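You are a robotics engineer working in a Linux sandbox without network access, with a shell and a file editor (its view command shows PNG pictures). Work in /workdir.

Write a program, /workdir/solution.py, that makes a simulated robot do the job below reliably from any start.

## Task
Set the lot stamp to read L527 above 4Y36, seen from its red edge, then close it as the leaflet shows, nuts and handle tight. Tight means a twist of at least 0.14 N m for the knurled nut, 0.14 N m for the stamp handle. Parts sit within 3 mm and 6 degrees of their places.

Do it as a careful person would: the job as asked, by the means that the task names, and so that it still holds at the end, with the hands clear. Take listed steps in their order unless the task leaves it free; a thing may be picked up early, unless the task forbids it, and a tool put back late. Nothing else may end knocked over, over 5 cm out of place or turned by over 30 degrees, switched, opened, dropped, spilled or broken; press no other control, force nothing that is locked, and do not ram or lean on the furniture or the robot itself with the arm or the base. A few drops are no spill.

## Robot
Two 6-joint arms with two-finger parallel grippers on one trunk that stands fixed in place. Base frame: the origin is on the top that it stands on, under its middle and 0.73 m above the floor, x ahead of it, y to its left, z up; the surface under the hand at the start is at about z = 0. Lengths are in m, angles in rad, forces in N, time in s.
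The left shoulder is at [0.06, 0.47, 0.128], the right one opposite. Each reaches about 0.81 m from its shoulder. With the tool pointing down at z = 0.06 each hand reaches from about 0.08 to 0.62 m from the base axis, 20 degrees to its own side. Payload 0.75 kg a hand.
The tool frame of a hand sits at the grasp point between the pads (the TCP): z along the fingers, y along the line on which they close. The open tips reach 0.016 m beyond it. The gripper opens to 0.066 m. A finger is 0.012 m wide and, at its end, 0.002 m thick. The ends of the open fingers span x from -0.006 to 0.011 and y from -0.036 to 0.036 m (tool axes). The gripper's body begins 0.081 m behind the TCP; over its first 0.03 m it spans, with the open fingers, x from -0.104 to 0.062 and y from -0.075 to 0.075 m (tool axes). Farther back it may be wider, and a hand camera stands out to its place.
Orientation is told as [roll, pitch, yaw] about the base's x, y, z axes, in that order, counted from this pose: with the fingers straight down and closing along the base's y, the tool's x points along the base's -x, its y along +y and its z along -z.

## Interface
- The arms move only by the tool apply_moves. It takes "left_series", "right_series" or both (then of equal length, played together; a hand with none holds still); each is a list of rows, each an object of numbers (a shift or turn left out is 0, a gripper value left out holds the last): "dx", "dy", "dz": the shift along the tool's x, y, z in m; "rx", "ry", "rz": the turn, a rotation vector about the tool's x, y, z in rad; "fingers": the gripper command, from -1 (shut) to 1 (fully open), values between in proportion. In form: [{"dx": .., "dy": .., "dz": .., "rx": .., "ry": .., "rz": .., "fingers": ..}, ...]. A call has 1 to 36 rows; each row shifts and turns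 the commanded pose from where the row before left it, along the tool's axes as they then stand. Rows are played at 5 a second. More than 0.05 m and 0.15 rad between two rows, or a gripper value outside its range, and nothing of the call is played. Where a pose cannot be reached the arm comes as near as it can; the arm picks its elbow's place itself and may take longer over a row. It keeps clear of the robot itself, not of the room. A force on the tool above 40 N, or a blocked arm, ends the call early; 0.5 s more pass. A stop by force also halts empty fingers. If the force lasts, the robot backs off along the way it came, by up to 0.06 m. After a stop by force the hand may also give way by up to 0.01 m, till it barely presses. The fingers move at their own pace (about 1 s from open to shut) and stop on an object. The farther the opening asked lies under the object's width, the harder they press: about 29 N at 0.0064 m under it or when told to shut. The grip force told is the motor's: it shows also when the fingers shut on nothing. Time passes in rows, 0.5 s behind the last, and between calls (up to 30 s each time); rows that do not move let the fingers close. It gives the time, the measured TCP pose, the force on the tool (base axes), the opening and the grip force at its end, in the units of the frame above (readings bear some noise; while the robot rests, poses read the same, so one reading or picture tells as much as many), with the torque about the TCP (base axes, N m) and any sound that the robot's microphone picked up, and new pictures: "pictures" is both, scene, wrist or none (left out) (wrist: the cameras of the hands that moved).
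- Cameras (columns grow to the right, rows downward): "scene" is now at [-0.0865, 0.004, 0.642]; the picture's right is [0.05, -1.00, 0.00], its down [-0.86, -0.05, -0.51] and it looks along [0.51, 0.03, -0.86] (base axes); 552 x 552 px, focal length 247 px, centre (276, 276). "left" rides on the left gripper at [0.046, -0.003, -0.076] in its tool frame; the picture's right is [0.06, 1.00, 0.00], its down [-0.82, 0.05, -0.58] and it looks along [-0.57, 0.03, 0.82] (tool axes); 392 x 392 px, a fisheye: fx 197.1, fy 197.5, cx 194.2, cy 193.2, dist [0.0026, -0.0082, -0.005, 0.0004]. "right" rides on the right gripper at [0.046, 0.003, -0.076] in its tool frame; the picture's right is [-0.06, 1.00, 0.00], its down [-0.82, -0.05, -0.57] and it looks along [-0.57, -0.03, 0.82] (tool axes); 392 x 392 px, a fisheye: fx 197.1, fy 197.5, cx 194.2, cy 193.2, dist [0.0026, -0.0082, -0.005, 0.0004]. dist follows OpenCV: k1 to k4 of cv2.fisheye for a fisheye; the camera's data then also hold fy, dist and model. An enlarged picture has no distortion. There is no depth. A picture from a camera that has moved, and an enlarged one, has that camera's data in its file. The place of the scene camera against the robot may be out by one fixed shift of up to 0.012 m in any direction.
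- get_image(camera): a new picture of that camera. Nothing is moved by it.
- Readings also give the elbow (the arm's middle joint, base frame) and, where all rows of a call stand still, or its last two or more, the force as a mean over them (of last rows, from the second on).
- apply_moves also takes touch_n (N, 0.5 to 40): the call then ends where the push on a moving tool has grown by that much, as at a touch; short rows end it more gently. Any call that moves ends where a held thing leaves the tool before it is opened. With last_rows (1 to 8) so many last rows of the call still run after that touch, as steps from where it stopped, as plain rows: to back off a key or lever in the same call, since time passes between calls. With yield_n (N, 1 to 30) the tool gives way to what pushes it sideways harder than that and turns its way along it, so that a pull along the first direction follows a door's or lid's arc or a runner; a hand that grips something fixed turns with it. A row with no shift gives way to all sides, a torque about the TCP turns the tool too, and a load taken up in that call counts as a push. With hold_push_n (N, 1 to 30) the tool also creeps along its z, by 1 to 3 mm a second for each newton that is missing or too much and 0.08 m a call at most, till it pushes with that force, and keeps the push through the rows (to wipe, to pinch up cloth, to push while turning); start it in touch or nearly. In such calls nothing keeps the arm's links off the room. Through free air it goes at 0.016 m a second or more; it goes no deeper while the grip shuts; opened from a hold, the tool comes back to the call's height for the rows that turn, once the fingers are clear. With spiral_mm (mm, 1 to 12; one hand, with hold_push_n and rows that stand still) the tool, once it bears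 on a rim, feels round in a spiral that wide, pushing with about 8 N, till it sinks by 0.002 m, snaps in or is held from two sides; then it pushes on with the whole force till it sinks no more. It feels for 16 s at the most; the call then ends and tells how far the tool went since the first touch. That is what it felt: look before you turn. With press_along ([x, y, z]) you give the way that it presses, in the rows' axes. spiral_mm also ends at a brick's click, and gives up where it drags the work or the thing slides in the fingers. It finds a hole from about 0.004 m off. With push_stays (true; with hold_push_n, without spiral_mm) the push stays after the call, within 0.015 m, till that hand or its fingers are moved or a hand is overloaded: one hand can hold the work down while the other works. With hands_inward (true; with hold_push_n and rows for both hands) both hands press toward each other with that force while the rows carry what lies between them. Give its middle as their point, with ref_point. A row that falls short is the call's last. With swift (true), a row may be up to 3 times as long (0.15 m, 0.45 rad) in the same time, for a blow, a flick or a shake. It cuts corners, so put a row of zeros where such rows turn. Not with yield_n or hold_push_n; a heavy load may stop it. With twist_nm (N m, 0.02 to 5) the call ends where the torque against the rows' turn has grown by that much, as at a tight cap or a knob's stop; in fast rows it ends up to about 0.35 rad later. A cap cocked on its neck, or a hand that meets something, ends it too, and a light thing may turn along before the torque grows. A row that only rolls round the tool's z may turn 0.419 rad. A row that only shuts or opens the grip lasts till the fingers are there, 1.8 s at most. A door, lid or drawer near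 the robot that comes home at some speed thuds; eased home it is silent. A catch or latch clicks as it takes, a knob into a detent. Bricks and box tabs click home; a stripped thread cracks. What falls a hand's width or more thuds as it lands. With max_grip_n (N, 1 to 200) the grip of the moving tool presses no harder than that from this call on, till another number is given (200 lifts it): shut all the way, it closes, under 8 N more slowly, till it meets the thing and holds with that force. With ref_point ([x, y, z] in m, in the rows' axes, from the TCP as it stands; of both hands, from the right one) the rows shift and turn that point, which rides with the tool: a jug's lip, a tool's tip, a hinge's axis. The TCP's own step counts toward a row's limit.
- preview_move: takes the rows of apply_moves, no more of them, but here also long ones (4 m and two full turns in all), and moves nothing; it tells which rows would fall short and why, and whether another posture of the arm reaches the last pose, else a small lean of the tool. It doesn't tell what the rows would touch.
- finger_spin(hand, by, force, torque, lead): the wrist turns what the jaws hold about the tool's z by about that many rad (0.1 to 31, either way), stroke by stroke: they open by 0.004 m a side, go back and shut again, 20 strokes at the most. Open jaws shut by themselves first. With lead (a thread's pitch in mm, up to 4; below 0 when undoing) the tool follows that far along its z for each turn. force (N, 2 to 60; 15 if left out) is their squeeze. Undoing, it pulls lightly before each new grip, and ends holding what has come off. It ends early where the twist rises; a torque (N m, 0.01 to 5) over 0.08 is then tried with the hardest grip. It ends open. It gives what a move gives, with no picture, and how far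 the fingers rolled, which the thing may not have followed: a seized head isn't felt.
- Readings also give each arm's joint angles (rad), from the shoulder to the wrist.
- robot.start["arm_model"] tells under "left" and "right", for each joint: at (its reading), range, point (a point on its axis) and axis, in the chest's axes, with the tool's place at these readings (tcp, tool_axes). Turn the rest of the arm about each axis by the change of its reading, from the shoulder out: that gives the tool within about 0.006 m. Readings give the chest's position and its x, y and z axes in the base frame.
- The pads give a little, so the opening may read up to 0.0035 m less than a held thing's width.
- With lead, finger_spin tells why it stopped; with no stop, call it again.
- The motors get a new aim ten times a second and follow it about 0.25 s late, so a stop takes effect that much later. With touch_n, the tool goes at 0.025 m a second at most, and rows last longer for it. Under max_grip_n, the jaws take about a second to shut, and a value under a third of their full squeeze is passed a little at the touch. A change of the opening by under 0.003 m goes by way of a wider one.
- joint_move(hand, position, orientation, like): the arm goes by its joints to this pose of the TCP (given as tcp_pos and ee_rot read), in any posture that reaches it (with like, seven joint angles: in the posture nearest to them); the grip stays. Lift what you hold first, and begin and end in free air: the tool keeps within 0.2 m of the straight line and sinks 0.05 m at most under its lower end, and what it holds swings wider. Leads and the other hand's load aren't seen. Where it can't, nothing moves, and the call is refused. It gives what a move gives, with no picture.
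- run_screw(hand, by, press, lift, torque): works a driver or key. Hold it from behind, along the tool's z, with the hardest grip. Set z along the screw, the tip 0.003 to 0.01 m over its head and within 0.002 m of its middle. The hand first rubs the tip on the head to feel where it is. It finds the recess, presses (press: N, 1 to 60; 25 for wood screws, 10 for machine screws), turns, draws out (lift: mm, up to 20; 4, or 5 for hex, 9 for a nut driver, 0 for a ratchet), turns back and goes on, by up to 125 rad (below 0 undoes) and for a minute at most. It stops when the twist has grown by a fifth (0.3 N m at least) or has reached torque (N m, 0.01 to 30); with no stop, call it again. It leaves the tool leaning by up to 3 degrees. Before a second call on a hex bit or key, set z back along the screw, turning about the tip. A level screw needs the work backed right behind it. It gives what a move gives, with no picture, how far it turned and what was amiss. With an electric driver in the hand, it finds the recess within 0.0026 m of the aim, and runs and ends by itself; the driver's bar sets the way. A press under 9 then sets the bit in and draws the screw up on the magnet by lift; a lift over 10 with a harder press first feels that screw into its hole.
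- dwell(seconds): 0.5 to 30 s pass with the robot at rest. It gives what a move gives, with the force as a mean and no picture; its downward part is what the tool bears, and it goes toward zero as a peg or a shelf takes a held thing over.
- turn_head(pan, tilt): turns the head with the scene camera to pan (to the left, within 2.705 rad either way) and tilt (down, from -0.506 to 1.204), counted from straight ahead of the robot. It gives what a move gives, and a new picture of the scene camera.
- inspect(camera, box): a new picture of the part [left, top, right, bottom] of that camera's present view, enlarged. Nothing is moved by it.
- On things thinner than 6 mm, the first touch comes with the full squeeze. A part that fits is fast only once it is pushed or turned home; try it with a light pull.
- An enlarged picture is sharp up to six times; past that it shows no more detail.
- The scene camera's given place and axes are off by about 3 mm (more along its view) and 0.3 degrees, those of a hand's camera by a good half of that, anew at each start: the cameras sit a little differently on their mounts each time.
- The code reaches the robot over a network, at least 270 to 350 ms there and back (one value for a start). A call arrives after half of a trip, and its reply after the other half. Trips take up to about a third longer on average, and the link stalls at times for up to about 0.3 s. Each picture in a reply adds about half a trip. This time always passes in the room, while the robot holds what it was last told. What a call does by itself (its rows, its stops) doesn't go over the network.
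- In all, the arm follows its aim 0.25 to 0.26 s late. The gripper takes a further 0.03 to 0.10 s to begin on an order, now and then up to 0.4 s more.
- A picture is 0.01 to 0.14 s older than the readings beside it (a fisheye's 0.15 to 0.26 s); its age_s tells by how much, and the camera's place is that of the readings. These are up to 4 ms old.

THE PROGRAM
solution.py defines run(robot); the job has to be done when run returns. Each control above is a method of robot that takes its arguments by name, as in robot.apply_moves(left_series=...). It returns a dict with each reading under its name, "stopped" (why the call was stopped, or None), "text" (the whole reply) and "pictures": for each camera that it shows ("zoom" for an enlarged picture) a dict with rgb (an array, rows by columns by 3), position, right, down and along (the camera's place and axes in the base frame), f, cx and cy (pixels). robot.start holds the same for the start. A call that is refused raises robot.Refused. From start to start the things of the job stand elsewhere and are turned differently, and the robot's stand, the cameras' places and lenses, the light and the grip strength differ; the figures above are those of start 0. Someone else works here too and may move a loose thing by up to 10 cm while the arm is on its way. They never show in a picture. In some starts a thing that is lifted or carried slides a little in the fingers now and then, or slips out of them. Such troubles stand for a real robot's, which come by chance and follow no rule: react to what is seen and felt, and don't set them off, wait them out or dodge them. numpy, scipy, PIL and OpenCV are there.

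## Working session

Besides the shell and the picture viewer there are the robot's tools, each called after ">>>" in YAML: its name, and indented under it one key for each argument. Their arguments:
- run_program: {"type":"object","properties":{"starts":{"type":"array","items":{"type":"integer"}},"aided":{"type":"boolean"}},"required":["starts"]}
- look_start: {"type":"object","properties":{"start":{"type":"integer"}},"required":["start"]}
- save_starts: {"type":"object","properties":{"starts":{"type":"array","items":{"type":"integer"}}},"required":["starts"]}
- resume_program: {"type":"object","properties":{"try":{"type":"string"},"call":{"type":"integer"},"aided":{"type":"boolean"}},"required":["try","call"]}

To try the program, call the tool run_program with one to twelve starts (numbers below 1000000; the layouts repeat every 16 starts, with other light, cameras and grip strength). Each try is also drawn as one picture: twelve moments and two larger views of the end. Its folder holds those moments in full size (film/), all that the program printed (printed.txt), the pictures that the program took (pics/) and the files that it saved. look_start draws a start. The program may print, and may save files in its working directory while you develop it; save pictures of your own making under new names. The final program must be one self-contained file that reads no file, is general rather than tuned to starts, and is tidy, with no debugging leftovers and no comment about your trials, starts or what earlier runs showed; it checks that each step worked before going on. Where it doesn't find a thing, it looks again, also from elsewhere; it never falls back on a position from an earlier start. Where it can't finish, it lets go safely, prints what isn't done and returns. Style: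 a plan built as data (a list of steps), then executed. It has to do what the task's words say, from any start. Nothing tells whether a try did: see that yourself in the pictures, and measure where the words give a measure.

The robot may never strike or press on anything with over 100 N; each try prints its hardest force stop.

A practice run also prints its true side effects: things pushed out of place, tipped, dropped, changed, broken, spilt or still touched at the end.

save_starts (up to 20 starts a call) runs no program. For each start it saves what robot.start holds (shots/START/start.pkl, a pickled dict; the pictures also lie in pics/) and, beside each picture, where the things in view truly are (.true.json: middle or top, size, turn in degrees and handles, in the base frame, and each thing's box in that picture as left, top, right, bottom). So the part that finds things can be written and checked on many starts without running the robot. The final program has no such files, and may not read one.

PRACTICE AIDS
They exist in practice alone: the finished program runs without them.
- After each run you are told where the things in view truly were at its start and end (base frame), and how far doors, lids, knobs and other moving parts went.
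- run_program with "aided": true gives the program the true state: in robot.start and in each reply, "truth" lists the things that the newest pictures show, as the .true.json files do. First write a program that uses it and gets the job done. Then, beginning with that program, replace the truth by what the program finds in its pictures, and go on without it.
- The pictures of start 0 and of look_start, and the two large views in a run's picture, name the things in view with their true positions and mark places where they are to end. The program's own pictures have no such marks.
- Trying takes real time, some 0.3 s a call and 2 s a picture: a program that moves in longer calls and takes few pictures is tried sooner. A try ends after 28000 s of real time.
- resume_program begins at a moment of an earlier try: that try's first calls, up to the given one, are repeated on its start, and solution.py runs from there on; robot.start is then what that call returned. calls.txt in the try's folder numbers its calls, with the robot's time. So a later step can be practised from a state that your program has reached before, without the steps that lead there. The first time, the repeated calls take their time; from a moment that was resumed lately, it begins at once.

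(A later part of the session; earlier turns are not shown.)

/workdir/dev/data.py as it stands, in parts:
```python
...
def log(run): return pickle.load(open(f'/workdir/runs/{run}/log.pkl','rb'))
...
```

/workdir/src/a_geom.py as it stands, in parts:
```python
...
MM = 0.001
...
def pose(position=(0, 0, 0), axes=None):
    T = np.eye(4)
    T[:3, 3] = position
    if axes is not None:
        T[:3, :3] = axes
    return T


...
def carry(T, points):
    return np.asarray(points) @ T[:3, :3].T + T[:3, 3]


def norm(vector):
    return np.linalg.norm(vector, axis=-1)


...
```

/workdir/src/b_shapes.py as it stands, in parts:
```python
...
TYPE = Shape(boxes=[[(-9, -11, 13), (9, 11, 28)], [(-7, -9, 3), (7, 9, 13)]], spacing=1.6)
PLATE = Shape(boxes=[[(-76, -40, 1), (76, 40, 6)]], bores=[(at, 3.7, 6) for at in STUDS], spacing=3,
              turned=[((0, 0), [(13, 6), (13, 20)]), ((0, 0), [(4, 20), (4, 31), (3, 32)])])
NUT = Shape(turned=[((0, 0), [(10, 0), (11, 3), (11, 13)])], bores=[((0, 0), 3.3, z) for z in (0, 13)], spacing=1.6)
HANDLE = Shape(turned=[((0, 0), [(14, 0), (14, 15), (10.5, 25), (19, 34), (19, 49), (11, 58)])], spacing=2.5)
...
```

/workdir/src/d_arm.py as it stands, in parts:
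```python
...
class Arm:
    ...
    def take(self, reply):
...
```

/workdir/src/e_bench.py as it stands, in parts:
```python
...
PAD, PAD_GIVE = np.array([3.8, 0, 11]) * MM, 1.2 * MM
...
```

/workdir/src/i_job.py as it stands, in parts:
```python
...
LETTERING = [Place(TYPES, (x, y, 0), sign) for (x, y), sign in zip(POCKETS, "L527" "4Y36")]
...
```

>>> run_program:
  starts: [64,67,69,70,75,76]
  aided: true

```text
start 64: the program ran to its end; ended at 2161 s after 969 calls; force stops 0; side effects: none; picture: runs/018_start64/film.png
truly, at the start (base frame, m): stamp frame middle [0.296, -0.077, 0.024], turned -46.0 degrees; two type middle [0.38, 0.283, 0.022], turned -36.0 degrees; three type middle [0.331, 0.077, 0.014], turned -153.0 degrees; four type middle [0.192, 0.238, 0.022], turned 20.0 degrees; five type middle [0.221, 0.457, 0.014], turned -58.0 degrees; six type middle [0.288, 0.16, 0.022], turned 75.0 degrees; seven type middle [0.284, 0.052, 0.014], turned -70.0 degrees; letter l type middle [0.46, 0.361, 0.022], turned -149.0 degrees; letter y type middle [0.463, 0.265, 0.022], turned -67.0 degrees; stamp back plate middle [0.369, -0.259, 0.024], turned -139.0 degrees; knurled nut middle [0.398, -0.474, 0.015], turned -42.0 degrees; knurled nut middle [0.412, -0.382, 0.015], turned 157.0 degrees; stamp handle middle [0.43, -0.057, 0.029], turned 72.0 degrees; nine type middle [0.333, 0.185, 0.022], turned -90.0 degrees; eight type middle [0.333, 0.245, 0.022], turned -90.0 degrees; lot stamp leaflet middle [0.583, -0.04, 0.133], turned -90.0 degrees
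truly, at the end (base frame, m): stamp frame middle [0.304, -0.041, 0.024], turned -31.0 degrees; two type middle [0.327, -0.027, 0.015], turned -31.0 degrees; three type middle [0.304, -0.064, 0.015], turned -31.0 degrees; four type middle [0.264, -0.042, 0.015], turned -31.0 degrees; five type middle [0.306, -0.015, 0.015], turned -31.0 degrees; six type middle [0.323, -0.076, 0.015], turned -31.0 degrees; seven type middle [0.346, -0.038, 0.015], turned -31.0 degrees; letter y type middle [0.284, -0.053, 0.015], turned -31.0 degrees; stamp back plate middle [0.305, -0.04, 0.045], turned -30.0 degrees; knurled nut middle [0.358, -0.072, 0.041], turned 117.0 degrees; knurled nut middle [0.252, -0.008, 0.042], turned 70.0 degrees; stamp handle middle [0.305, -0.04, 0.078], turned 57.0 degrees; lot stamp parts board middle [0.311, -0.353, 0.004], turned -91.0 degrees; letter m type middle [0.248, 0.305, 0.022], turned -90.0 degrees; blue jersey middle [0.091, -0.84, 0.022], its own corners (two of the hem, then the upper outer ends) [[0.141, -0.817, 0.003], [0.087, -0.846, 0.002], [0.059, -0.778, 0.001], [0.135, -0.955, 0.002]], the middle of its top edge [0.046, -0.875, 0.002], 22% lying open; lot stamp parts board middle [0.333, 0.275, 0.007], turned -90.0 degrees

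start 67: the program ran to its end; ended at 2325 s after 1154 calls; force stops 0; side effects: none; picture: runs/018_start67/film.png
truly, at the start (base frame, m): stamp frame middle [0.427, 0.096, 0.024], turned -61.0 degrees; two type middle [0.327, 0.214, 0.014], turned 140.0 degrees; three type middle [0.497, 0.364, 0.022], turned 125.0 degrees; four type middle [0.346, 0.42, 0.022], turned -110.0 degrees; five type middle [0.313, 0.577, 0.014], turned -23.0 degrees; six type middle [0.275, 0.542, 0.011], turned -173.0 degrees; seven type middle [0.508, 0.552, 0.014], turned -157.0 degrees; letter l type middle [0.441, 0.376, 0.022], turned -87.0 degrees; letter y type middle [0.27, 0.064, 0.014], turned 170.0 degrees; stamp back plate middle [0.447, -0.208, 0.024], turned 84.0 degrees; knurled nut middle [0.223, 0.008, 0.007], turned 169.0 degrees; knurled nut middle [0.124, -0.257, 0.007], turned 47.0 degrees; stamp handle middle [0.468, -0.396, 0.029], turned 65.0 degrees; nine type middle [0.383, 0.285, 0.022], turned -90.0 degrees; eight type middle [0.383, 0.345, 0.022], turned -90.0 degrees; lot stamp parts board middle [0.383, 0.375, 0.007], turned -90.0 degrees
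truly, at the end (base frame, m): stamp frame middle [0.423, 0.092, 0.024], turned -69.0 degrees; two type middle [0.449, 0.09, 0.015], turned -69.0 degrees; three type middle [0.408, 0.074, 0.015], turned -69.0 degrees; four type middle [0.391, 0.116, 0.015], turned -69.0 degrees; five type middle [0.441, 0.112, 0.015], turned -69.0 degrees; six type middle [0.417, 0.053, 0.015], turned -69.0 degrees; seven type middle [0.458, 0.069, 0.015], turned -69.0 degrees; letter l type middle [0.432, 0.132, 0.015], turned -69.0 degrees; letter y type middle [0.4, 0.095, 0.015], turned -69.0 degrees; stamp back plate middle [0.425, 0.092, 0.045], turned -69.0 degrees; knurled nut middle [0.402, 0.15, 0.042], turned -147.0 degrees; knurled nut middle [0.447, 0.034, 0.044], turned 79.0 degrees; stamp handle middle [0.468, -0.396, 0.029], turned 65.0 degrees; blue jersey middle [0.141, -0.74, 0.022], its own corners (two of the hem, then the upper outer ends) [[0.191, -0.717, 0.003], [0.137, -0.746, 0.002], [0.109, -0.678, 0.001], [0.185, -0.855, 0.002]], the middle of its top edge [0.096, -0.775, 0.002], 22% lying open; letter m type middle [0.298, 0.405, 0.022], turned -90.0 degrees; lot stamp parts board middle [0.383, 0.375, 0.007], turned -90.0 degrees

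start 69: the program ran to its end; ended at 1818 s after 950 calls; force stops 1, the hardest at 47 N; side effects: none; picture: runs/018_start69/film.png
truly, at the start (base frame, m): stamp frame middle [0.159, -0.067, 0.024], turned -29.0 degrees; two type middle [0.382, 0.361, 0.022], turned -64.0 degrees; three type middle [0.411, 0.49, 0.014], turned 97.0 degrees; four type middle [0.359, 0.408, 0.022], turned 176.0 degrees; five type middle [0.107, 0.141, 0.014], turned 77.0 degrees; six type middle [0.308, 0.492, 0.014], turned -32.0 degrees; seven type middle [0.217, 0.254, 0.022], turned 15.0 degrees; letter l type middle [0.453, 0.441, 0.014], turned 42.0 degrees; letter y type middle [0.406, 0.076, 0.014], turned 141.0 degrees; stamp back plate middle [0.227, -0.272, 0.024], turned -94.0 degrees; knurled nut middle [0.397, -0.075, 0.007], turned -170.0 degrees; knurled nut middle [0.435, -0.032, 0.007], turned -115.0 degrees; stamp handle middle [0.382, -0.402, 0.037], turned 102.0 degrees; nine type middle [0.333, 0.185, 0.022], turned -90.0 degrees; eight type middle [0.333, 0.245, 0.022], turned -90.0 degrees; lot stamp parts board middle [0.333, 0.275, 0.007], turned -90.0 degrees
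truly, at the end (base frame, m): stamp frame middle [0.16, -0.083, 0.024], turned -18.0 degrees; two type middle [0.178, -0.065, 0.015], turned -18.0 degrees; three type middle [0.165, -0.106, 0.015], turned -18.0 degrees; four type middle [0.12, -0.092, 0.015], turned -18.0 degrees; six type middle [0.186, -0.113, 0.015], turned -18.0 degrees; seven type middle [0.199, -0.072, 0.015], turned -18.0 degrees; letter l type middle [0.135, -0.051, 0.015], turned -17.0 degrees; letter y type middle [0.143, -0.099, 0.015], turned -18.0 degrees; stamp back plate middle [0.16, -0.082, 0.045], turned -17.0 degrees; knurled nut middle [0.101, -0.063, 0.042], turned 127.0 degrees; knurled nut middle [0.267, 0.001, 0.007], turned -110.0 degrees; stamp handle middle [0.382, -0.402, 0.037], turned 102.0 degrees; lot stamp parts board middle [0.329, -0.38, 0.004], turned -89.0 degrees; letter m type middle [0.248, 0.305, 0.022], turned -90.0 degrees; blue jersey middle [0.091, -0.84, 0.022], its own corners (two of the hem, then the upper outer ends) [[0.141, -0.817, 0.003], [0.087, -0.846, 0.002], [0.059, -0.778, 0.001], [0.135, -0.955, 0.002]], the middle of its top edge [0.046, -0.875, 0.002], 22% lying open; carton of grey buttons middle [0.647, -0.585, 0.495], turned -92.0 degrees

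start 70: the program ran to its end; ended at 2311 s after 1077 calls; force stops 0; side effects: none; picture: runs/018_start70/film.png
truly, at the start (base frame, m): stamp frame middle [0.36, -0.074, 0.024], turned -91.0 degrees; two type middle [0.204, 0.452, 0.022], turned 52.0 degrees; three type middle [0.452, 0.061, 0.014], turned -116.0 degrees; four type middle [0.526, 0.474, 0.014], turned 76.0 degrees; five type middle [0.32, 0.072, 0.014], turned -50.0 degrees; six type middle [0.089, 0.251, 0.014], turned 30.0 degrees; seven type middle [0.397, 0.062, 0.014], turned -157.0 degrees; letter l type middle [0.449, 0.378, 0.022], turned -79.0 degrees; letter y type middle [0.551, 0.399, 0.014], turned 173.0 degrees; stamp back plate middle [0.336, -0.416, 0.024], turned 116.0 degrees; knurled nut middle [0.179, -0.243, 0.015], turned 66.0 degrees; knurled nut middle [0.452, -0.264, 0.015], turned 119.0 degrees; stamp handle middle [0.113, -0.136, 0.029], turned 42.0 degrees; nine type middle [0.333, 0.235, 0.022], turned -90.0 degrees; lot stamp parts board middle [0.309, -0.316, 0.004], turned -94.0 degrees; eight type middle [0.333, 0.295, 0.022], turned -90.0 degrees
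truly, at the end (base frame, m): stamp frame middle [0.369, -0.066, 0.024], turned -89.0 degrees; two type middle [0.393, -0.076, 0.015], turned -89.0 degrees; three type middle [0.349, -0.077, 0.015], turned -89.0 degrees; five type middle [0.392, -0.054, 0.015], turned -89.0 degrees; six type middle [0.349, -0.1, 0.015], turned -89.0 degrees; seven type middle [0.393, -0.1, 0.015], turned -89.0 degrees; letter l type middle [0.392, -0.03, 0.015], turned -89.0 degrees; stamp back plate middle [0.371, -0.065, 0.045], turned 91.0 degrees; knurled nut middle [0.371, -0.128, 0.041], turned 84.0 degrees; knurled nut middle [0.369, -0.004, 0.041], turned -10.0 degrees; stamp handle middle [0.371, -0.065, 0.078], turned -1.0 degrees; letter m type middle [0.248, 0.355, 0.022], turned -90.0 degrees; blue jersey middle [0.092, -0.79, 0.022], its own corners (two of the hem, then the upper outer ends) [[0.142, -0.767, 0.003], [0.088, -0.796, 0.002], [0.059, -0.728, 0.001], [0.135, -0.905, 0.002]], the middle of its top edge [0.046, -0.825, 0.002], 22% lying open; lot stamp parts board middle [0.333, 0.325, 0.007], turned -90.0 degrees; lot stamp parts board middle [0.309, -0.316, 0.004], turned -94.0 degrees; eight type middle [0.333, 0.295, 0.022], turned -90.0 degrees

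start 75: the program ran to its end; ended at 1239 s after 683 calls; force stops 0; side effects: none; picture: runs/018_start75/film.png
truly, at the start (base frame, m): stamp frame middle [0.187, 0.147, 0.024], turned 161.0 degrees; two type middle [0.309, 0.595, 0.014], turned -156.0 degrees; three type middle [0.346, 0.548, 0.009], turned -86.0 degrees; four type middle [0.203, 0.285, 0.014], turned -4.0 degrees; five type middle [0.509, 0.195, 0.014], turned 175.0 degrees; six type middle [0.502, 0.491, 0.022], turned -118.0 degrees; seven type middle [0.428, 0.32, 0.022], turned 90.0 degrees; letter l type middle [0.193, 0.441, 0.014], turned -90.0 degrees; letter y type middle [0.429, 0.205, 0.011], turned -39.0 degrees; stamp back plate middle [0.408, 0.051, 0.016], turned 130.0 degrees; knurled nut middle [0.243, -0.246, 0.015], turned 5.0 degrees; knurled nut middle [0.424, -0.095, 0.007], turned -168.0 degrees; stamp handle middle [0.485, -0.212, 0.037], turned -168.0 degrees; nine type middle [0.383, 0.285, 0.022], turned -90.0 degrees; lot stamp leaflet middle [0.633, 0.06, 0.133], turned -90.0 degrees; eight type middle [0.383, 0.345, 0.022], turned -90.0 degrees
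truly, at the end (base frame, m): stamp frame middle [0.187, 0.147, 0.024], turned 161.0 degrees; two type middle [0.169, 0.128, 0.015], turned 160.0 degrees; three type middle [0.183, 0.17, 0.015], turned 161.0 degrees; four type middle [0.227, 0.155, 0.015], turned 161.0 degrees; five type middle [0.191, 0.121, 0.015], turned 161.0 degrees; six type middle [0.162, 0.177, 0.015], turned 161.0 degrees; seven type middle [0.147, 0.136, 0.015], turned 161.0 degrees; letter l type middle [0.212, 0.113, 0.015], turned 161.0 degrees; letter y type middle [0.205, 0.162, 0.015], turned 161.0 degrees; stamp back plate middle [0.408, 0.051, 0.016], turned 130.0 degrees; knurled nut middle [0.243, -0.246, 0.015], turned 5.0 degrees; knurled nut middle [0.424, -0.095, 0.007], turned -168.0 degrees; stamp handle middle [0.485, -0.212, 0.037], turned -168.0 degrees; blue jersey middle [0.142, -0.74, 0.022], its own corners (two of the hem, then the upper outer ends) [[0.192, -0.717, 0.003], [0.138, -0.746, 0.002], [0.109, -0.678, 0.001], [0.185, -0.855, 0.002]], the middle of its top edge [0.096, -0.775, 0.002], 22% lying open; letter m type middle [0.298, 0.405, 0.022], turned -90.0 degrees; lot stamp parts board middle [0.383, 0.375, 0.007], turned -90.0 degrees

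start 76: the program ran to its end; ended at 1890 s after 1140 calls; force stops 0; side effects: none; picture: runs/018_start76/film.png
truly, at the start (base frame, m): stamp frame middle [0.231, 0.021, 0.024], turned -154.0 degrees; two type middle [0.371, 0.264, 0.022], turned -35.0 degrees; three type middle [0.333, 0.125, 0.014], turned -10.0 degrees; four type middle [0.426, -0.02, 0.014], turned 85.0 degrees; five type middle [0.143, 0.166, 0.014], turned 40.0 degrees; six type middle [0.569, 0.303, 0.014], turned -137.0 degrees; seven type middle [0.366, 0.346, 0.022], turned 44.0 degrees; letter l type middle [0.405, 0.054, 0.014], turned -84.0 degrees; letter y type middle [0.457, 0.319, 0.022], turned 150.0 degrees; stamp back plate middle [0.26, -0.208, 0.022], turned -98.0 degrees; knurled nut middle [0.181, -0.326, 0.015], turned 97.0 degrees; knurled nut middle [0.523, -0.323, 0.007], turned 149.0 degrees; stamp handle middle [0.404, -0.309, 0.037], turned 108.0 degrees; nine type middle [0.324, 0.229, 0.022], turned -92.0 degrees; lot stamp parts board middle [0.322, -0.374, 0.004], turned -95.0 degrees; eight type middle [0.326, 0.289, 0.022], turned -92.0 degrees
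truly, at the end (base frame, m): stamp frame middle [0.231, 0.021, 0.024], turned -154.0 degrees; two type middle [0.232, -0.006, 0.015], turned -154.0 degrees; three type middle [0.212, 0.033, 0.015], turned -154.0 degrees; four type middle [0.253, 0.054, 0.015], turned -154.0 degrees; five type middle [0.252, 0.004, 0.015], turned -154.0 degrees; six type middle [0.191, 0.023, 0.015], turned -154.0 degrees; seven type middle [0.211, -0.015, 0.015], turned -154.0 degrees; letter l type middle [0.273, 0.015, 0.015], turned -154.0 degrees; letter y type middle [0.232, 0.043, 0.015], turned -154.0 degrees; stamp back plate middle [0.26, -0.208, 0.022], turned -98.0 degrees; knurled nut middle [0.181, -0.326, 0.015], turned 97.0 degrees; stamp handle middle [0.404, -0.309, 0.037], turned 108.0 degrees; letter m type middle [0.243, 0.352, 0.022], turned -92.0 degrees; lot stamp parts board middle [0.322, -0.374, 0.004], turned -95.0 degrees; lot stamp parts board middle [0.327, 0.319, 0.007], turned -92.0 degrees; blue jersey middle [0.092, -0.84, 0.022], its own corners (two of the hem, then the upper outer ends) [[0.142, -0.817, 0.003], [0.088, -0.846, 0.002], [0.059, -0.778, 0.001], [0.135, -0.955, 0.002]], the middle of its top edge [0.046, -0.875, 0.002], 22% lying open
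```

```bash
cd /workdir/runs; for r in 018_*; do echo "## $r"; grep -E "Could not|Not done|The stamp|While|Trace|Error" $r/out.txt | cut -c1-150 | uniq -c; grep push_home $r/out.txt | awk '{printf "%s%s", ($4==p?"":" "$4":"), (/True/?"+":"-"); p=$4}'; echo; done
```

```text
## 018_start64
      1 Could not set the 6: the type 6 is not where it was.
      1 Could not run down the second nut: the right arm stopped in row 7 (right hand): the held thing left the tool; the commanded pose is now the measured o
      1 Could not run down the second nut: the right arm stopped in row 15 (right hand): the held thing left the tool; the commanded pose is now the measured 
      1 The stamp is set and closed.
 type:-++++++++ back:+ nut:++ handle:+
## 018_start67
      1 Could not calibrate the other arm: the frame has moved.
      1 Could not put on the back plate: the right arm stopped in row 13 (right hand): the held thing left the tool; the commanded pose is now the measured on
      1 Could not run down the first nut: the left arm stopped in row 9 (left hand): the held thing left the tool; the commanded pose is now the measured one.
      2 Could not run down the second nut: the back plate is not where it was.
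      1 Could not run down the second nut: the nut is not where it was.
      1 Could not run down the second nut: the back plate is not where it was.
      4 Could not run down the second nut: the fingers did not close on the nut.
      1 Not done: run down the second nut; tighten the first nut; tighten the second nut; run down the handle; tighten the handle
 type:+++-+++++ back:-+ nut:+----+
## 018_start69
      1 Could not proofread the types: the type 4 does not sit right.
      1 Could not run down the second nut: the fingers did not get round the nut.
      2 Could not run down the second nut: the right arm fell short of its aim.
      1 Could not run down the second nut: the right arm stopped in row 2 (right hand): the force on the tool passed its limit at 47 N (the readings are from 
      4 Could not run down the second nut: the back plate is not where it was.
      1 Not done: run down the second nut; tighten the first nut; tighten the second nut; run down the handle; tighten the handle
 type:+---++--++--+++ back:++ nut:+
## 018_start70
      1 Could not run down the second nut: the nut is not where it was.
      1 Could not run down the second nut: the right arm stopped in row 9 (right hand): the held thing left the tool; the commanded pose is now the measured o
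      1 The stamp is set and closed.
 type:++++++++ back:++ nut:-++ handle:----+
## 018_start75
      1 Could not set the Y: the type is not where it was.
      8 Could not proofread the types: the type 7 does not sit right.
      1 Not done: proofread the types; put on the back plate; run down the first nut; run down the second nut; tighten the first nut; tighten the second nut; 
 type:+---+++++++
## 018_start76
      1 Could not set the L: the type L does not go in.
      1 Could not proofread the types: the type 6 does not sit right.
      1 Could not proofread the types: the type 4 does not sit right.
      1 Could not proofread the types: the type 6 does not sit right.
      1 Could not proofread the types: the type is not where it was.
      4 Could not proofread the types: the type 6 does not sit right.
      1 Not done: proofread the types; put on the back plate; run down the first nut; run down the second nut; tighten the first nut; tighten the second nut; 
 type:----------------++-------+-+--++---------++
```

```bash
cd /workdir/runs && sed -n '/put on the back plate cpu/,$p' 018_start64/out.txt | grep -v -E "recognise|track|pick (PLATE|NUT|HANDLE)" | sed 's/look_over \(.\{150\}\).*/look_over \1/; s/true knurled n//; s/true stamp han//; s/^ *//' | cut -c1-170 | head -150
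```

```text
== [430 t928] put on the back plate cpu 70
[432 t946] scout right back plate [ 366. -254.   23.] y41 t1 true stamp bac [ 369. -259.   24.] y-139 t0
[432 t946] first_leg back plate [ 366. -254.   23.] y41 t1 right c0.3 side 8 lean 1,0 FIT
[441 t964] pick o25.2 F[-0.9 -0.1 -8.4] M0.01[0.27 0.04 -0.11 | -0.17 -0.27 -0.18]
[443 t969] examine_held PLATE m0.75 n241 [0.21 -0.51 0.06 | 0.27 -0.33 0.02]
[444 t969] examine_stamp FRAME m0.47 n320 [0.46 0.05 -1.50 | 0.02 -0.11 -0.33]
[454 t984] aim [0.21 0.24 0.00 | 0.05 0.07 -0.17] z5.0
[458 t992] push_home back plate True [0.72 0.58 1.52 | -0.80 0.40 0.19] o25.2 F[-1.6 -3.2  4. ] M0.00
[462 t997] sits PLATE m0.85 n260 [0.38 0.94 0.87 | -0.59 0.07 0.29]
[462 t997] sits True back plate true stamp bac [298. -76.  45.] y-46 t0
== [462 t997] run down the first nut cpu 72
[464 t1003] scout right nut [ 410. -377.   16.] y0 t0  [ 412. -382.   15.] y157 t0
[464 t1003] first_leg nut [ 410. -377.   16.] y0 t0 right c0.1 side 8 lean 0,0 FIT
[473 t1018] pick o19.6 F[-0.3 -0.1 -6.4] M-0.03[-0.44 -0.02 0.91 | 0.11 0.12 0.11]
[475 t1024] examine_held NUT m0.93 n61 [0.22 -0.37 0.24 | 0.08 0.05 -0.00]
[476 t1024] examine_stamp PLATE m0.76 n228 [0.24 -0.01 -0.72 | -0.09 -0.01 0.20]
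[477 t1024] sight STUD m0.54 n82 [-1.25 -0.66 0.00 | -0.01 -0.00 0.00]
[487 t1039] aim [-0.17 -0.28 0.00 | -0.45 0.08 -0.09] z4.5
[489 t1043] push_home nut True [0.97 1.31 5.94 | -0.35 0.04 -0.27] o19.6 F[ 0.2  1.  11. ] M-0.04
[493 t1048] examine_stamp PLATE m0.78 n284 [0.02 0.82 -0.48 | -0.10 0.01 -0.38]
[494 t1048] sits NUT m0.73 n87 [-1.47 -0.10 -0.39 | -0.21 -0.06 0.01]
[494 t1048] sits True nut  [254. -31.  47.] y-127 t0
[502 t1077] stroke True roll 2.60 left 5.17 z 38.8 o19.6 F[ 5.8 10.  -0.2] M0.04  [254. -30.  47.] y-59 t0
[513 t1110] stroke True roll 2.60 left 4.34 z 37.9 o20.6 F[ 5.3 13.   0.2] M0.01  [254. -30.  46.] y2 t0
[524 t1142] stroke True roll 2.60 left 3.52 z 37.3 o19.6 F[ 5.2 10.5  0.2] M0.02  [255. -30.  45.] y75 t0
[534 t1170] stroke True roll 2.60 left 2.69 z 36.3 o20.6 F[ 4.5 10.5 -3.6] M0.03  [255. -29.  44.] y136 t0
[543 t1203] stroke True roll 2.60 left 1.86 z 35.6 o19.6 F[ 5.5 12.4 -1.7] M-0.01  [255. -29.  43.] y-150 t0
[554 t1235] stroke True roll 2.60 left 1.03 z 34.8 o20.6 F[ 4.7 11.6 -0.1] M0.00  [255. -28.  42.] y-89 t0
[564 t1266] stroke True roll 2.60 left 0.20 z 34.1 o19.6 F[ 3.7  9.  -4.4] M0.07  [255. -28.  42.] y-15 t0
[574 t1289] stroke True roll -2.26 left 0.15 z 33.8 o20.8 F[ -4.6 -12.4   1.5] M0.03  [255. -29.  42.] y-33 t0
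== [577 t1294] run down the second nut cpu 77
[579 t1303] scout right nut [ 397. -469.   17.] y-0 t1  [ 398. -474.   15.] y-42 t0
[579 t1303] first_leg nut [ 397. -469.   17.] y-0 t1 right c0.1 side 8 lean 1,0 FIT
[587 t1316] pick o20.8 F[-0.6  0.8 -6.1] M-0.04[-0.18 0.01 0.01 | -0.05 -0.06 0.01]
[589 t1322] examine_held NUT m0.93 n66 [0.24 -0.24 -0.30 | 0.10 0.04 0.00]
[590 t1322] examine_stamp PLATE m0.76 n207 [-0.76 0.01 -0.70 | -0.14 -0.09 -0.30]
[591 t1322] sight STUD m0.63 n82 [-0.16 -1.53 -0.01 | -0.00 -0.00 0.00]
[597 t1332] aim [-0.05 0.22 0.00 | -0.27 -0.11 0.13] z1.7
[599 t1335] push_home nut True [-0.38 -0.40 6.60 | -0.74 0.16 0.11] o20.8 F[0.3 0.8 9.8] M0.00
[603 t1341] examine_stamp PLATE m0.84 n241 [-0.27 0.14 -0.63 | -0.10 -0.12 -0.21]
[604 t1341] sits NUT m0.71 n87 [-0.16 -1.46 0.62 | -0.24 0.08 0.20]
[604 t1341] sits True nut  [ 339. -120.   47.] y2 t0
[614 t1370] stroke True roll 2.60 left 5.17 z 39.9 o19.6 F[ 6.6  8.3 -3.8] M0.05  [ 340. -120.   47.] y61 t0
[624 t1392] take stopped in row 6 (right hand): the torque grew by the amount asked; the commanded pose is now the measured one
[624 t1392] stroke False roll -2.10 left 5.09 z 39.6 o20.8 F[-0.4 -0.1  3. ] M0.00  [ 340. -120.   47.] y33 t0
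[625 t1394] stroke True roll -2.60 left 5.17 z 39.7 o20.6 F[ 6.   7.4 -7.8] M-0.04  [ 341. -118.   47.] y61 t0
[635 t1415] stroke True roll 2.60 left 4.35 z 38.9 o20.8 F[ 7.3  6.1 -5. ] M0.01  [ 343. -115.   46.] y125 t0
[646 t1450] stroke True roll 2.59 left 3.52 z 38.4 o19.2 F[ 9.5 10.2 -2.1] M0.01  [ 345. -113.   45.] y-163 t0
[657 t1480] stroke True roll 2.59 left 2.69 z 37.5 o20.8 F[ 5.2  5.7 -6.4] M0.08  [ 348. -111.   44.] y-101 t0
[668 t1514] stroke True roll 2.60 left 1.86 z 36.8 o19.2 F[ 9.7 10.8 -2.9] M-0.02  [ 349. -109.   43.] y-29 t0
[679 t1545] stroke True roll 2.60 left 1.04 z 35.7 o20.6 F[ 7.4  8.2 -3.2] M-0.04  [ 351. -107.   42.] y32 t0
[690 t1578] stroke True roll 2.60 left 0.21 z 34.8 o19.4 F[ 5.   5.1 -5.8] M0.07  [ 352. -104.   42.] y106 t0
[701 t1608] take stopped in row 7 (right hand): the held thing left the tool; the commanded pose is now the measured one
Could not run down the second nut: the right arm stopped in row 7 (right hand): the held thing left the tool; the commanded pose is now the measured one.
[724 t1629] look_over frame [301. -51.  26.] y-33 t0; handle [426. -51.  29.] y-0 t0; type 9 [328. 190.  23.] y-89 t0; type M [243. 309.  24.] y-89 t0; type 8 [329. 250. 
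[732 t1672] stroke True roll 2.60 left -1.44 z 32.8 o15.6 F[ 8.2  7.8 -1.4] M-0.15  [363. -79.  41.] y118 t0
[742 t1697] take stopped in row 15 (right hand): the held thing left the tool; the commanded pose is now the measured one
Could not run down the second nut: the right arm stopped in row 15 (right hand): the held thing left the tool; the commanded pose is now the measured one.
[766 t1722] look_over frame [297. -37.  26.] y-25 t0; handle [426. -51.  29.] y-1 t0; type 9 [328. 190.  23.] y-89 t0; type M [243. 310.  23.] y-89 t0; type 8 [328. 250. 
[773 t1758] stroke True roll -0.79 left -2.00 z 33.3 o19.6 F[-6.3 -8.9  0.7] M0.20  [360. -70.  41.] y121 t0
== [776 t1764] tighten the first nut cpu 98
[784 t1778] stroke True roll 0.05 left 0.14 z 33.5 o20.4 F[ 1.2  4.4 13.8] M-0.06  [249. -14.  42.] y75 t0
[785 t1780] stroke True roll 0.25 left 0.11 z 33.5 o19.6 F[ -5.5 -10.8   2.3] M0.02  [249. -14.  42.] y75 t0
[786 t1782] stroke True roll 0.43 left 0.08 z 33.5 o20.0 F[-1.1  0.2  7.4] M0.38  [249. -14.  42.] y74 t0
[787 t1784] stroke True roll 0.45 left 0.08 z 33.5 o20.2 F[ 1.7  1.6 10.5] M0.26  [249. -14.  42.] y74 t0
== [790 t1790] tighten the second nut cpu 99
[798 t1804] stroke True roll 0.03 left -2.00 z 33.4 o19.6 F[ 2.2  2.4 11.1] M0.24  [360. -70.  41.] y121 t0
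[799 t1806] stroke True roll 0.06 left -2.01 z 33.4 o19.6 F[ 0.8  0.1 10.8] M0.35  [360. -70.  41.] y121 t0
[800 t1807] stroke True roll 0.08 left -2.01 z 33.4 o19.8 F[-4.3 -4.6  6.4] M0.47  [360. -70.  41.] y121 t0
== [803 t1813] run down the handle cpu 99
[805 t1816] scout right handle [427. -52.  27.] y0 t1  [430. -57.  29.] y72 t0
[805 t1816] first_leg handle [427. -52.  27.] y0 t1 right c0.2 side 8 lean 1,0 FIT
[813 t1830] pick o36.0 F[-0.1 -1.8 -5.5] M0.02[0.62 0.08 -0.58 | -0.11 0.16 -0.12]
[815 t1834] examine_held HANDLE m0.56 n100 [0.40 -0.08 -0.09 | 0.06 -0.10 -0.00]
[816 t1834] examine_stamp PLATE m0.72 n210 [-0.28 2.22 -1.22 | -0.10 -0.14 -1.23]
[828 t1850] aim [0.52 0.01 0.00 | -0.07 -0.08 -0.08] z4.8
[829 t1852] push_home handle True [0.79 -1.41 6.13 | -0.78 0.22 -0.18] o36.0 F[-2.1 -4.1  4. ] M0.01
[833 t1858] examine_stamp PLATE m0.94 n161 [0.51 -0.31 -0.79 | 0.00 0.01 -0.06]
[834 t1858] sits HANDLE m0.58 n113 [0.12 -0.58 0.07 | 0.29 0.06 -0.00]
[834 t1858] sits True handle  [305. -43.  83.] y75 t1
[844 t1886] stroke True roll 2.60 left 3.97 z 52.6 o36.0 F[ 7.3 13.2  0. ] M0.03  [305. -43.  82.] y138 t1
[854 t1908] take stopped in row 6 (right hand): the torque grew by the amount asked; the commanded pose is now the measured one
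[854 t1908] stroke False roll -2.12 left 3.87 z 52.4 o36.2 F[-2.2 -5.4 -0.5] M-0.05  [305. -43.  82.] y112 t0
[855 t1910] stroke True roll -2.61 left 3.97 z 52.5 o36.2 F[ 2.2  8.1 -7.9] M-0.04  [305. -42.  82.] y140 t1
[865 t1936] stroke True roll 2.59 left 2.93 z 51.3 o35.8 F[ 7.4 13.1 -3.3] M0.02  [305. -42.  81.] y-157 t1
[875 t1957] take stopped in row 4 (right hand): the torque grew by the amount asked; the commanded pose is now the measured one
[875 t1957] stroke False roll -2.45 left 2.90 z 51.4 o35.0 F[-4.  -6.  -5.5] M-0.03  [305. -43.  81.] y-166 t1
[876 t1959] stroke True roll -2.60 left 2.93 z 51.4 o35.0 F[4.1 9.4 0.6] M-0.08  [305. -42.  81.] y-157 t0
[886 t1981] stroke True roll 2.60 left 1.90 z 50.7 o35.2 F[ 7.5 13.2 -2. ] M0.05  [305. -42.  80.] y-95 t1
[896 t2007] take stopped in row 22 (right hand): the torque grew by the amount asked; the commanded pose is now the measured one
[896 t2007] stroke False roll -0.04 left 1.39 z 50.1 o35.2 F[-2.7 -4.3 -5.2] M-0.02  [305. -40.  80.] y120 t1
== [900 t2013] tighten the handle cpu 103
[907 t2024] stroke True roll 0.04 left 1.38 z 49.8 o36.0 F[ 2.1  4.8 13.4] M0.01  [305. -40.  80.] y118 t1
[908 t2026] stroke True roll 0.24 left 1.34 z 49.8 o36.0 F[1.5 4.  9.9] M0.06  [305. -40.  80.] y107 t1
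[909 t2028] stroke True roll 0.44 left 1.30 z 49.7 o36.0 F[ 1.4  3.6 15.3] M0.04  [305. -40.  80.] y95 t1
[910 t2030] stroke True roll 0.63 left 1.26 z 49.7 o36.0 F[ 1.7  3.6 15.9] M0.02  [305. -40.  80.] y84 t1
[911 t2032] stroke True roll 0.83 left 1.22 z 49.6 o36.0 F[-4.9 -8.3  7. ] M0.07  [305. -40.  79.] y73 t1
[912 t2035] stroke True roll 1.01 left 1.19 z 49.6 o36.0 F[ 1.6  2.6 14.7] M0.05  [305. -40.  79.] y63 t1
[913 t2037] stroke True roll 1.20 left 1.15 z 49.6 o36.0 F[4.3 8.2 1. ] M0.04  [305. -40.  79.] y51 t1
[914 t2039] stroke True roll 1.40 left 1.11 z 49.5 o36.0 F[ 0.5 -0.2  9.9] M0.07  [305. -40.  79.] y40 t0
[915 t2041] stroke True roll 1.59 left 1.07 z 49.5 o36.0 F[ 2.2  4.1 -4. ] M0.06  [305. -40.  79.] y30 t0
[916 t2043] stroke True roll 1.78 left 1.03 z 49.4 o36.0 F[ 5.8 10.8  2.2] M0.00  [305. -40.  79.] y18 t1
[917 t2045] stroke True roll 1.98 left 0.99 z 49.4 o36.0 F[-0.5 -2.2  7.8] M0.07  [305. -40.  79.] y7 t1
[918 t2047] stroke True roll 2.16 left 0.96 z 49.4 o36.0 F[2.2 3.8 3. ] M0.01  [305. -40.  79.] y-3 t1
[919 t2049] stroke True roll 2.36 left 0.92 z 49.3 o36.0 F[-1.4 -1.2 12.9] M0.06  [305. -40.  79.] y-15 t0
[920 t2052] stroke True roll 2.56 left 0.88 z 49.3 o36.0 F[ 1.7  2.1 11.5] M0.01  [305. -40.  79.] y-26 t0
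[921 t2054] stroke True roll 2.76 left 0.84 z 49.3 o36.0 F[-2.8 -8.1  7.5] M0.03  [305. -40.  79.] y-37 t0
[930 t2070] stroke True roll 0.05 left 0.83 z 49.2 o36.0 F[1.8 4.3 8.8] M-0.03  [305. -40.  79.] y-40 t0
[931 t2073] stroke True roll 0.25 left 0.79 z 49.1 o36.0 F[-3.9 -4.8  2.9] M0.05  [305. -40.  79.] y-51 t1
[932 t2075] stroke True roll 0.44 left 0.75 z 49.1 o36.0 F[-6.8 -9.6  0.2] M0.12  [305. -40.  79.] y-62 t0
[933 t2077] stroke True roll 0.58 left 0.72 z 49.1 o36.0 F[ 2.9  7.5 13.1] M0.03  [305. -40.  79.] y-71 t1
[934 t2079] stroke True roll 0.78 left 0.68 z 49.0 o36.0 F[-4.1 -6.3  5.8] M0.04  [305. -40.  79.] y-82 t0
[935 t2081] stroke True roll 0.98 left 0.64 z 49.0 o36.0 F[ 3.   8.1 12.5] M0.00  [305. -40.  79.] y-93 t0
[936 t2083] stroke True roll 1.18 left 0.61 z 48.9 o36.0 F[ 4.9 10.5  0.9] M0.03  [305. -40.  79.] y-104 t1
[937 t2085] stroke True roll 1.37 left 0.57 z 48.9 o36.0 F[-5.  -7.2  0.1] M0.05  [305. -40.  79.] y-115 t1
[938 t2087] stroke True roll 1.56 left 0.53 z 48.9 o36.0 F[ 6.8 12.7 12.9] M-0.04  [305. -40.  79.] y-127 t1
[939 t2090] stroke True roll 1.76 left 0.49 z 48.8 o36.0 F[4.1 9.2 6.6] M0.02  [305. -40.  79.] y-138 t1
[940 t2092] stroke True roll 1.96 left 0.45 z 48.8 o36.0 F[3.  6.8 0.5] M0.05  [305. -40.  79.] y-149 t1
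[941 t2094] stroke True roll 2.16 left 0.41 z 48.8 o36.0 F[-1.9 -1.7  0.3] M0.04  [305. -40.  79.] y-161 t1
[942 t2096] stroke True roll 2.35 left 0.37 z 48.7 o36.0 F[2.  6.1 6.5] M0.02  [305. -40.  79.] y-172 t1
[943 t2098] stroke True roll 2.55 left 0.33 z 48.7 o36.0 F[ 5.  12.1  0.4] M0.02  [305. -40.  79.] y177 t1
[944 t2100] stroke True roll 2.75 left 0.29 z 48.6 o36.0 F[4.5 7.7 6.1] M0.00  [305. -40.  79.] y166 t1
[951 t2114] stroke True roll 0.05 left 0.28 z 48.7 o36.2 F[ 6.6 14.   2.1] M0.06  [305. -40.  79.] y163 t1
[952 t2116] stroke True roll 0.25 left 0.24 z 48.7 o36.2 F[-5.5 -8.2  0. ] M0.11  [305. -40.  79.] y152 t1
[953 t2118] stroke True roll 0.40 left 0.21 z 48.6 o36.2 F[-5.2 -8.5  0.9] M0.07  [305. -40.  78.] y143 t1
[954 t2120] stroke True roll 0.58 left 0.18 z 48.6 o36.0 F[ 1.8  5.8 11.3] M0.01  [305. -40.  78.] y132 t1
[955 t2122] stroke True roll 0.78 left 0.14 z 48.6 o36.0 F[-0.6  1.4  7.6] M0.02  [305. -40.  78.] y121 t1
[956 t2125] stroke True roll 0.97 left 0.10 z 48.5 o36.0 F[-3.1 -8.8 -1.1] M0.05  [305. -40.  78.] y110 t0
[957 t2127] stroke True roll 1.17 left 0.06 z 48.5 o36.0 F[ 2.8  4.4 10.8] M-0.01  [305. -40.  78.] y98 t1
[958 t2129] stroke True roll 1.37 left 0.02 z 48.4 o36.2 F[1.6 2.3 7.4] M0.02  [305. -40.  78.] y87 t0
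[959 t2131] stroke True roll 1.56 left -0.02 z 48.4 o36.0 F[ 3.4  7.3 13.5] M0.10  [305. -40.  78.] y76 t1
[960 t2133] stroke True roll 1.71 left -0.05 z 48.4 o36.0 F[ 4.6  6.4 13. ] M0.20  [305. -40.  78.] y67 t1
[961 t2135] stroke True roll 1.78 left -0.06 z 48.4 o36.0 F[ 4.8  4.2 15.2] M0.18  [305. -40.  78.] y64 t1
[962 t2137] stroke True roll 1.86 left -0.08 z 48.3 o36.2 F[-1.9 -2.5  2.5] M0.27  [305. -40.  78.] y59 t1
[963 t2139] stroke True roll 1.89 left -0.08 z 48.3 o36.0 F[ 0.3 -0.7  7.2] M0.28  [305. -40.  78.] y57 t1
The stamp is set and closed.
```

```bash
cd /workdir/dev && cat > pc.py <<'EOF'
from lib import *
import sys,base64,zlib,io
G=globals()
class U(pickle.Unpickler):
    def persistent_load(s,i): return LETTERING[i[1]] if isinstance(i,tuple) else G.get(i)
def job_at(L,n):
    k=[k for nm,k,r in L if nm=='note' and 'state' in k and k['n']<=n][-1]
    return U(io.BytesIO(zlib.decompress(base64.b64decode(k['state'])))).load()
def things_of(r):
    tr=r.get('truth') or [];tr=tr['things'] if isinstance(tr,dict) else tr
    return [t for t in tr if 'centre' in t]
if __name__=='__main__':
    run,a,b,name=sys.argv[1],int(sys.argv[2]),int(sys.argv[3]),sys.argv[4]
    L=log(run);J=job_at(L,a)
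    for nm,k,r in L:
        if nm=='note' and a<=k['n']<=b and 'cam' in k and len(sys.argv)>5:print('   ',k['n'],k['by'],k['tag'],'%.2f'%k['match'],k['pose'][:3,3]/MM)
        if nm not in('apply_moves','joint_move') or not a<=r['n']<=b:continue
        h=J.hands['right_series' in k or k.get('hand')=='right'];h.take(r);p=carry(h.tool,PAD)
        t=min([t for t in things_of(r) if name in t['name']],key=lambda t:norm(p-t['centre']),default=None)
        print(r['n'],len(k.get(h.name+'_series',[])),'pad',(p/MM).round(1),'roll %.2f o%.1f M%.2f'%(h.roll,h.opening/MM,h.twist),np.array(r[h.name+'_force']).round(),'' if t is None else '%s y%.0f t%.0f'%((np.array(t['centre'])/MM).round(1),t['yaw'],t['tilt']),(r['stopped'] or '')[28:50])
EOF
python3 pc.py 018_start64 668 745 nut v
```

```text
668 7 pad [ 346.3 -100.7   50.3] roll 2.60 o19.2 M-0.02 [10. 11. -3.] [ 349. -109.   43.] y-29 t0 
669 2 pad [ 346.1 -101.    50.3] roll 2.60 o19.4 M-0.02 [ 3.  0. -6.] [ 349. -109.   43.] y-29 t0 
670 2 pad [ 345.5 -100.3   50.9] roll 2.60 o36.4 M0.04 [ 0. -0. -4.] [ 349. -109.   43.] y-29 t0 
671 36 pad [ 345.2 -101.1   52.2] roll -2.16 o36.4 M-0.03 [ 6.  9. -1.] [ 349. -109.   43.] y-29 t0 
672 6 pad [ 345.3 -101.2   53. ] roll -2.60 o36.4 M-0.02 [ 5.  9. -0.] [ 349. -109.   43.] y-29 t0 
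    673 track NUT 0.63 [ 346.51 -103.62   36.11]
674 2 pad [ 346.7 -100.7   52. ] roll -2.60 o36.4 M0.02 [-6. -7. -1.] [ 349. -109.   43.] y-29 t0 
675 2 pad [ 346.6 -100.6   51.8] roll -2.60 o36.4 M0.00 [1. 1. 2.] [ 349. -109.   43.] y-29 t0 
676 2 pad [ 347.9 -101.6   51.4] roll -2.60 o36.4 M0.01 [-0. -0.  3.] [ 349. -109.   43.] y-29 t0 
677 2 pad [ 348.4 -102.3   51.2] roll -2.60 o20.8 M0.01 [0. 0. 5.] [ 349. -109.   43.] y-29 t0 
678 36 pad [346.3 -99.8  50. ] roll 1.94 o20.6 M0.04 [ 5.  9. -0.] [ 351. -107.   43.] y70 t0 
679 7 pad [347.8 -99.4  49.8] roll 2.60 o20.6 M-0.04 [ 7.  8. -3.] [ 351. -107.   42.] y32 t0 
680 2 pad [348.  -98.6  49.9] roll 2.60 o20.6 M-0.05 [ 5.  4. -5.] [ 351. -106.   43.] y32 t0 
681 2 pad [347.7 -98.1  51.2] roll 2.60 o35.6 M-0.01 [-0. -1. -4.] [ 351. -106.   42.] y32 t0 
682 36 pad [346.  -98.9  51.4] roll -2.15 o35.6 M-0.05 [ 6.  8. -1.] [ 351. -106.   42.] y32 t0 
683 6 pad [ 347.6 -100.4   51.7] roll -2.60 o35.6 M-0.02 [ 2.  6. -3.] [ 351. -106.   42.] y32 t0 
    684 track NUT 0.63 [ 348.44 -100.81   35.15]
685 2 pad [349.  -97.7  51.6] roll -2.60 o35.6 M0.01 [-7. -8. -1.] [ 351. -106.   42.] y32 t0 
686 2 pad [348.9 -97.8  50.5] roll -2.60 o35.6 M0.01 [2. 2. 3.] [ 351. -106.   42.] y32 t0 
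687 2 pad [347.8 -99.4  50.1] roll -2.60 o35.6 M0.02 [-4. -4.  0.] [ 351. -106.   42.] y32 t0 
688 2 pad [ 349.2 -100.4   50. ] roll -2.60 o20.0 M-0.07 [2. 1. 8.] [ 351. -106.   43.] y36 t0 
689 36 pad [348.6 -96.4  48.9] roll 1.95 o19.4 M0.04 [ 5.  9. -2.] [ 353. -104.   42.] y144 t0 
690 7 pad [349.6 -96.6  49. ] roll 2.60 o19.4 M0.07 [ 5.  5. -6.] [ 352. -104.   42.] y106 t0 
691 2 pad [349.5 -96.8  49. ] roll 2.60 o19.4 M-0.05 [ 6.  6. -0.] [ 352. -105.   42.] y106 t0 
692 2 pad [350.3 -94.7  49.9] roll 2.60 o36.4 M-0.07 [ 6.  7. -0.] [ 352. -105.   42.] y106 t0 
693 36 pad [348.8 -97.6  49.9] roll -2.16 o36.4 M0.04 [ 3.  5. -3.] [ 352. -105.   42.] y106 t0 
694 6 pad [349.4 -98.   50.7] roll -2.60 o36.4 M-0.03 [ 6.  9. -2.] [ 352. -105.   42.] y106 t0 
    695 track NUT 0.64 [349.93 -99.1   34.23]
696 2 pad [350.5 -97.   50.5] roll -2.60 o36.4 M0.02 [-7. -9. -0.] [ 352. -105.   42.] y106 t0 
697 2 pad [350.6 -96.8  50.7] roll -2.60 o36.4 M0.03 [-6. -7. -1.] [ 352. -105.   42.] y106 t0 
698 2 pad [350.7 -96.5  50.8] roll -2.60 o36.4 M-0.01 [-4. -7. -1.] [ 352. -105.   42.] y106 t0 
699 2 pad [351.6 -98.   50.6] roll -2.60 o20.6 M0.03 [-5. -6.  4.] [ 352. -104.   42.] y106 t0 
700 36 pad [ 353.2 -101.4   49.9] roll 1.91 o20.4 M0.32 [ 4.  1. -1.] [ 353. -103.   41.] y-105 t0 
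701 7 pad [ 352.4 -100.6   48.3] roll 2.57 o0.0 M-0.04 [2. 3. 1.] [358. -89.  41.] y-100 t0 ): the held thing left
702 5 pad [ 352.4 -100.7   48.2] roll 2.57 o0.0 M-0.05 [2. 3. 0.] [358. -89.  41.] y-100 t0 
703 2 pad [ 351.7 -100.2   48.9] roll 2.57 o0.0 M0.01 [ 2. -0. -2.] [358. -89.  41.] y-100 t0 
704 2 pad [350.9 -98.7  49.2] roll 2.57 o12.0 M-0.04 [ 1. -0. -4.] [358. -89.  41.] y-100 t0 
705 8 pad [349.7 -95.8  92.3] roll 2.57 o12.0 M0.02 [-0. -1. -5.] [358. -89.  41.] y-100 t0 
706 0 pad [348.4 -94.1  92.9] roll 2.58 o12.0 M0.02 [-3. -4. -2.] [358. -89.  41.] y-100 t0 
707 36 pad [ 289.7 -551.5  261.3] roll -0.11 o12.0 M-0.04 [ 2.  0. -4.] [358. -89.  41.] y-100 t0 
708 10 pad [ 237.  -579.2  289. ] roll -0.55 o12.0 M0.02 [ 2. -0. -5.] [358. -89.  41.] y-100 t0 
725 36 pad [354.  -82.9  81.4] roll -2.60 o36.0 M-0.04 [-3. -4.  0.] [358. -89.  41.] y-100 t0 
726 1 pad [354.  -82.8  81.4] roll -2.60 o36.0 M-0.09 [-4. -4.  1.] [358. -89.  41.] y-100 t0 
    727 track NUT 0.67 [355.72 -83.6   34.07]
728 8 pad [355.2 -83.3  41. ] roll -2.60 o36.0 M-0.02 [0. 2. 3.] [358. -89.  41.] y-100 t0 
    729 track NUT 0.70 [355.77 -83.8   33.66]
730 2 pad [355.6 -83.6  40.1] roll -2.60 o20.4 M-0.06 [1. 2. 7.] [358. -89.  41.] y-100 t0 
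731 36 pad [357.3 -87.8  39.6] roll 1.92 o20.4 M0.39 [ 2. -2. -2.] [358. -90.  41.] y113 t0 
732 7 pad [358.1 -85.7  39.9] roll 2.60 o15.6 M-0.15 [ 8.  8. -1.] [363. -79.  41.] y118 t0 
733 2 pad [358.  -85.7  39.9] roll 2.60 o15.4 M-0.07 [0. 1. 0.] [363. -79.  41.] y118 t0 
734 2 pad [358.1 -85.7  40. ] roll 2.60 o36.4 M0.01 [1. 2. 1.] [363. -79.  41.] y118 t0 
735 36 pad [356.  -84.3  39.8] roll -2.16 o36.4 M0.00 [ 5.  8. -2.] [358. -82.  41.] y116 t0 
736 6 pad [356.6 -84.   41.2] roll -2.60 o36.6 M-0.07 [ 4.  6. -1.] [358. -82.  41.] y116 t0 
    737 track NUT 0.76 [355.57 -77.02  33.61]
738 2 pad [355.5 -76.3  41.4] roll -2.60 o36.4 M-0.03 [-6. -9.  0.] [358. -82.  41.] y116 t0 
739 2 pad [354.9 -76.6  41.4] roll -2.60 o36.4 M0.02 [ 4.  6. -2.] [358. -82.  41.] y116 t0 
740 2 pad [354.9 -77.   41.3] roll -2.60 o36.4 M0.02 [ 6.  9. -0.] [358. -82.  41.] y116 t0 
741 2 pad [354.8 -77.1  41.4] roll -2.60 o20.8 M-0.09 [ 3.  6. -0.] [358. -82.  41.] y116 t0 
742 31 pad [365.2 -84.4  39.6] roll -0.90 o0.0 M-0.04 [2. 3. 2.] [360. -71.  41.] y120 t0 d): the held thing lef
743 5 pad [365.3 -84.4  39.5] roll -0.90 o0.0 M-0.01 [2. 3. 1.] [360. -71.  41.] y121 t0 
744 2 pad [366.1 -84.3  40.8] roll -0.91 o0.0 M0.00 [-2. -4. -4.] [360. -71.  41.] y121 t0 
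745 2 pad [366.3 -83.6  42. ] roll -0.90 o12.0 M0.01 [-1. -1. -4.] [360. -71.  41.] y121 t0 
```

```bash
cd /workdir/runs && cat > ../dev/o.sh <<'EOF'
#!/bin/bash
# o.sh RUN from to [exclude]
awk -v a=$2 -v b=$3 'match($0,/\[[0-9]+ t/){n=substr($0,RSTART+1,RLENGTH-3)+0} n>=a&&n<=b' /workdir/runs/$1/out.txt | grep -v -E "${4:-recognise|track|pick (PLATE|NUT|HANDLE|TYPE)}" | sed 's/look_over \(.\{130\}\).*/look_over \1/; s/true knurled n//; s/true stamp han//; s/^ *//; s/; the commanded pose.*//; s/ t[0-9]*\]/]/' | cut -c1-150
EOF
chmod +x ../dev/o.sh; ../dev/o.sh 018_start67 0 110 "recognise|pick|examine|aim|sits|first_leg|scout"; grep "==" 018_start67/out.txt | tail -4;  grep -n "Could not put" 018_start67/out.txt | cut -c1-30
```

```text
== [0] raise the hands cpu 1
== [4] look over the bench cpu 1
== [23] calibrate the nearer arm cpu 12
[26] calibrate FRAME m0.80 n683 [-1.73 2.98 -3.25 | 0.76 0.61 1.67]
[28] calibrate FRAME m0.81 n661 [-0.58 0.61 0.15 | 0.01 0.08 -0.12]
[30] calibrate FRAME m0.78 n708 [0.53 -0.66 1.20 | 0.03 -0.30 -0.13]
[32] calibrate FRAME m0.83 n740 [-0.61 -0.57 -0.80 | 0.30 0.14 -0.07]
[34] calibrate FRAME m0.74 n727 [1.42 -1.16 1.16 | 0.15 -0.15 0.07]
[36] calibrate FRAME m0.81 n698 [0.55 0.64 -0.29 | 0.17 0.18 -0.06]
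[38] calibrate FRAME m0.71 n718 [-0.44 -0.46 -1.19 | -0.69 -0.37 0.19]
[40] calibrate FRAME m0.78 n685 [-0.42 -0.07 -0.21 | -0.15 0.19 -0.02]
== [40] calibrate the other arm cpu 17
[44] calibrate FRAME m0.51 n697 [2.98 -15.87 -10.12 | -1.62 -3.99 0.51]
[46] calibrate FRAME m0.70 n703 [6.30 1.21 -2.72 | -0.31 2.41 -0.39]
Could not calibrate the other arm: the frame has moved.
[68] look_over frame [430.  96.  26.] y-61 t0; back plate [ 447. -209.   27.] y84 t0; handle [ 472. -399.   29.] y0 t0; nut [ 125. -259.    7.] y
[71] calibrate FRAME m0.73 n700 [2.93 -15.70 -9.47 | -3.44 -0.85 0.45]
[73] calibrate FRAME m0.69 n703 [1.87 0.48 0.99 | -0.12 -0.02 -0.04]
[75] calibrate FRAME m0.73 n715 [-2.61 -0.21 -0.57 | -1.32 1.01 0.61]
[77] calibrate FRAME m0.72 n707 [1.06 -0.94 0.52 | 0.26 -0.03 -0.16]
[79] calibrate FRAME m0.68 n731 [-0.38 -0.07 -0.71 | 0.39 -0.14 0.01]
[81] calibrate FRAME m0.71 n732 [-0.29 0.53 0.26 | 0.12 -0.48 -0.01]
[83] calibrate FRAME m0.79 n714 [-0.08 0.36 -0.61 | 0.29 -0.01 0.01]
[85] calibrate FRAME m0.75 n717 [0.15 0.13 -0.21 | 0.21 -0.36 0.00]
== [85] set the L cpu 35
== [373 t720] proofread the types cpu 50
== [390 t729] put on the back plate cpu 56
== [488 t934] run down the first nut cpu 75
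== [654 t1322] run down the second nut cpu 88
183:Could not put on the back 
```

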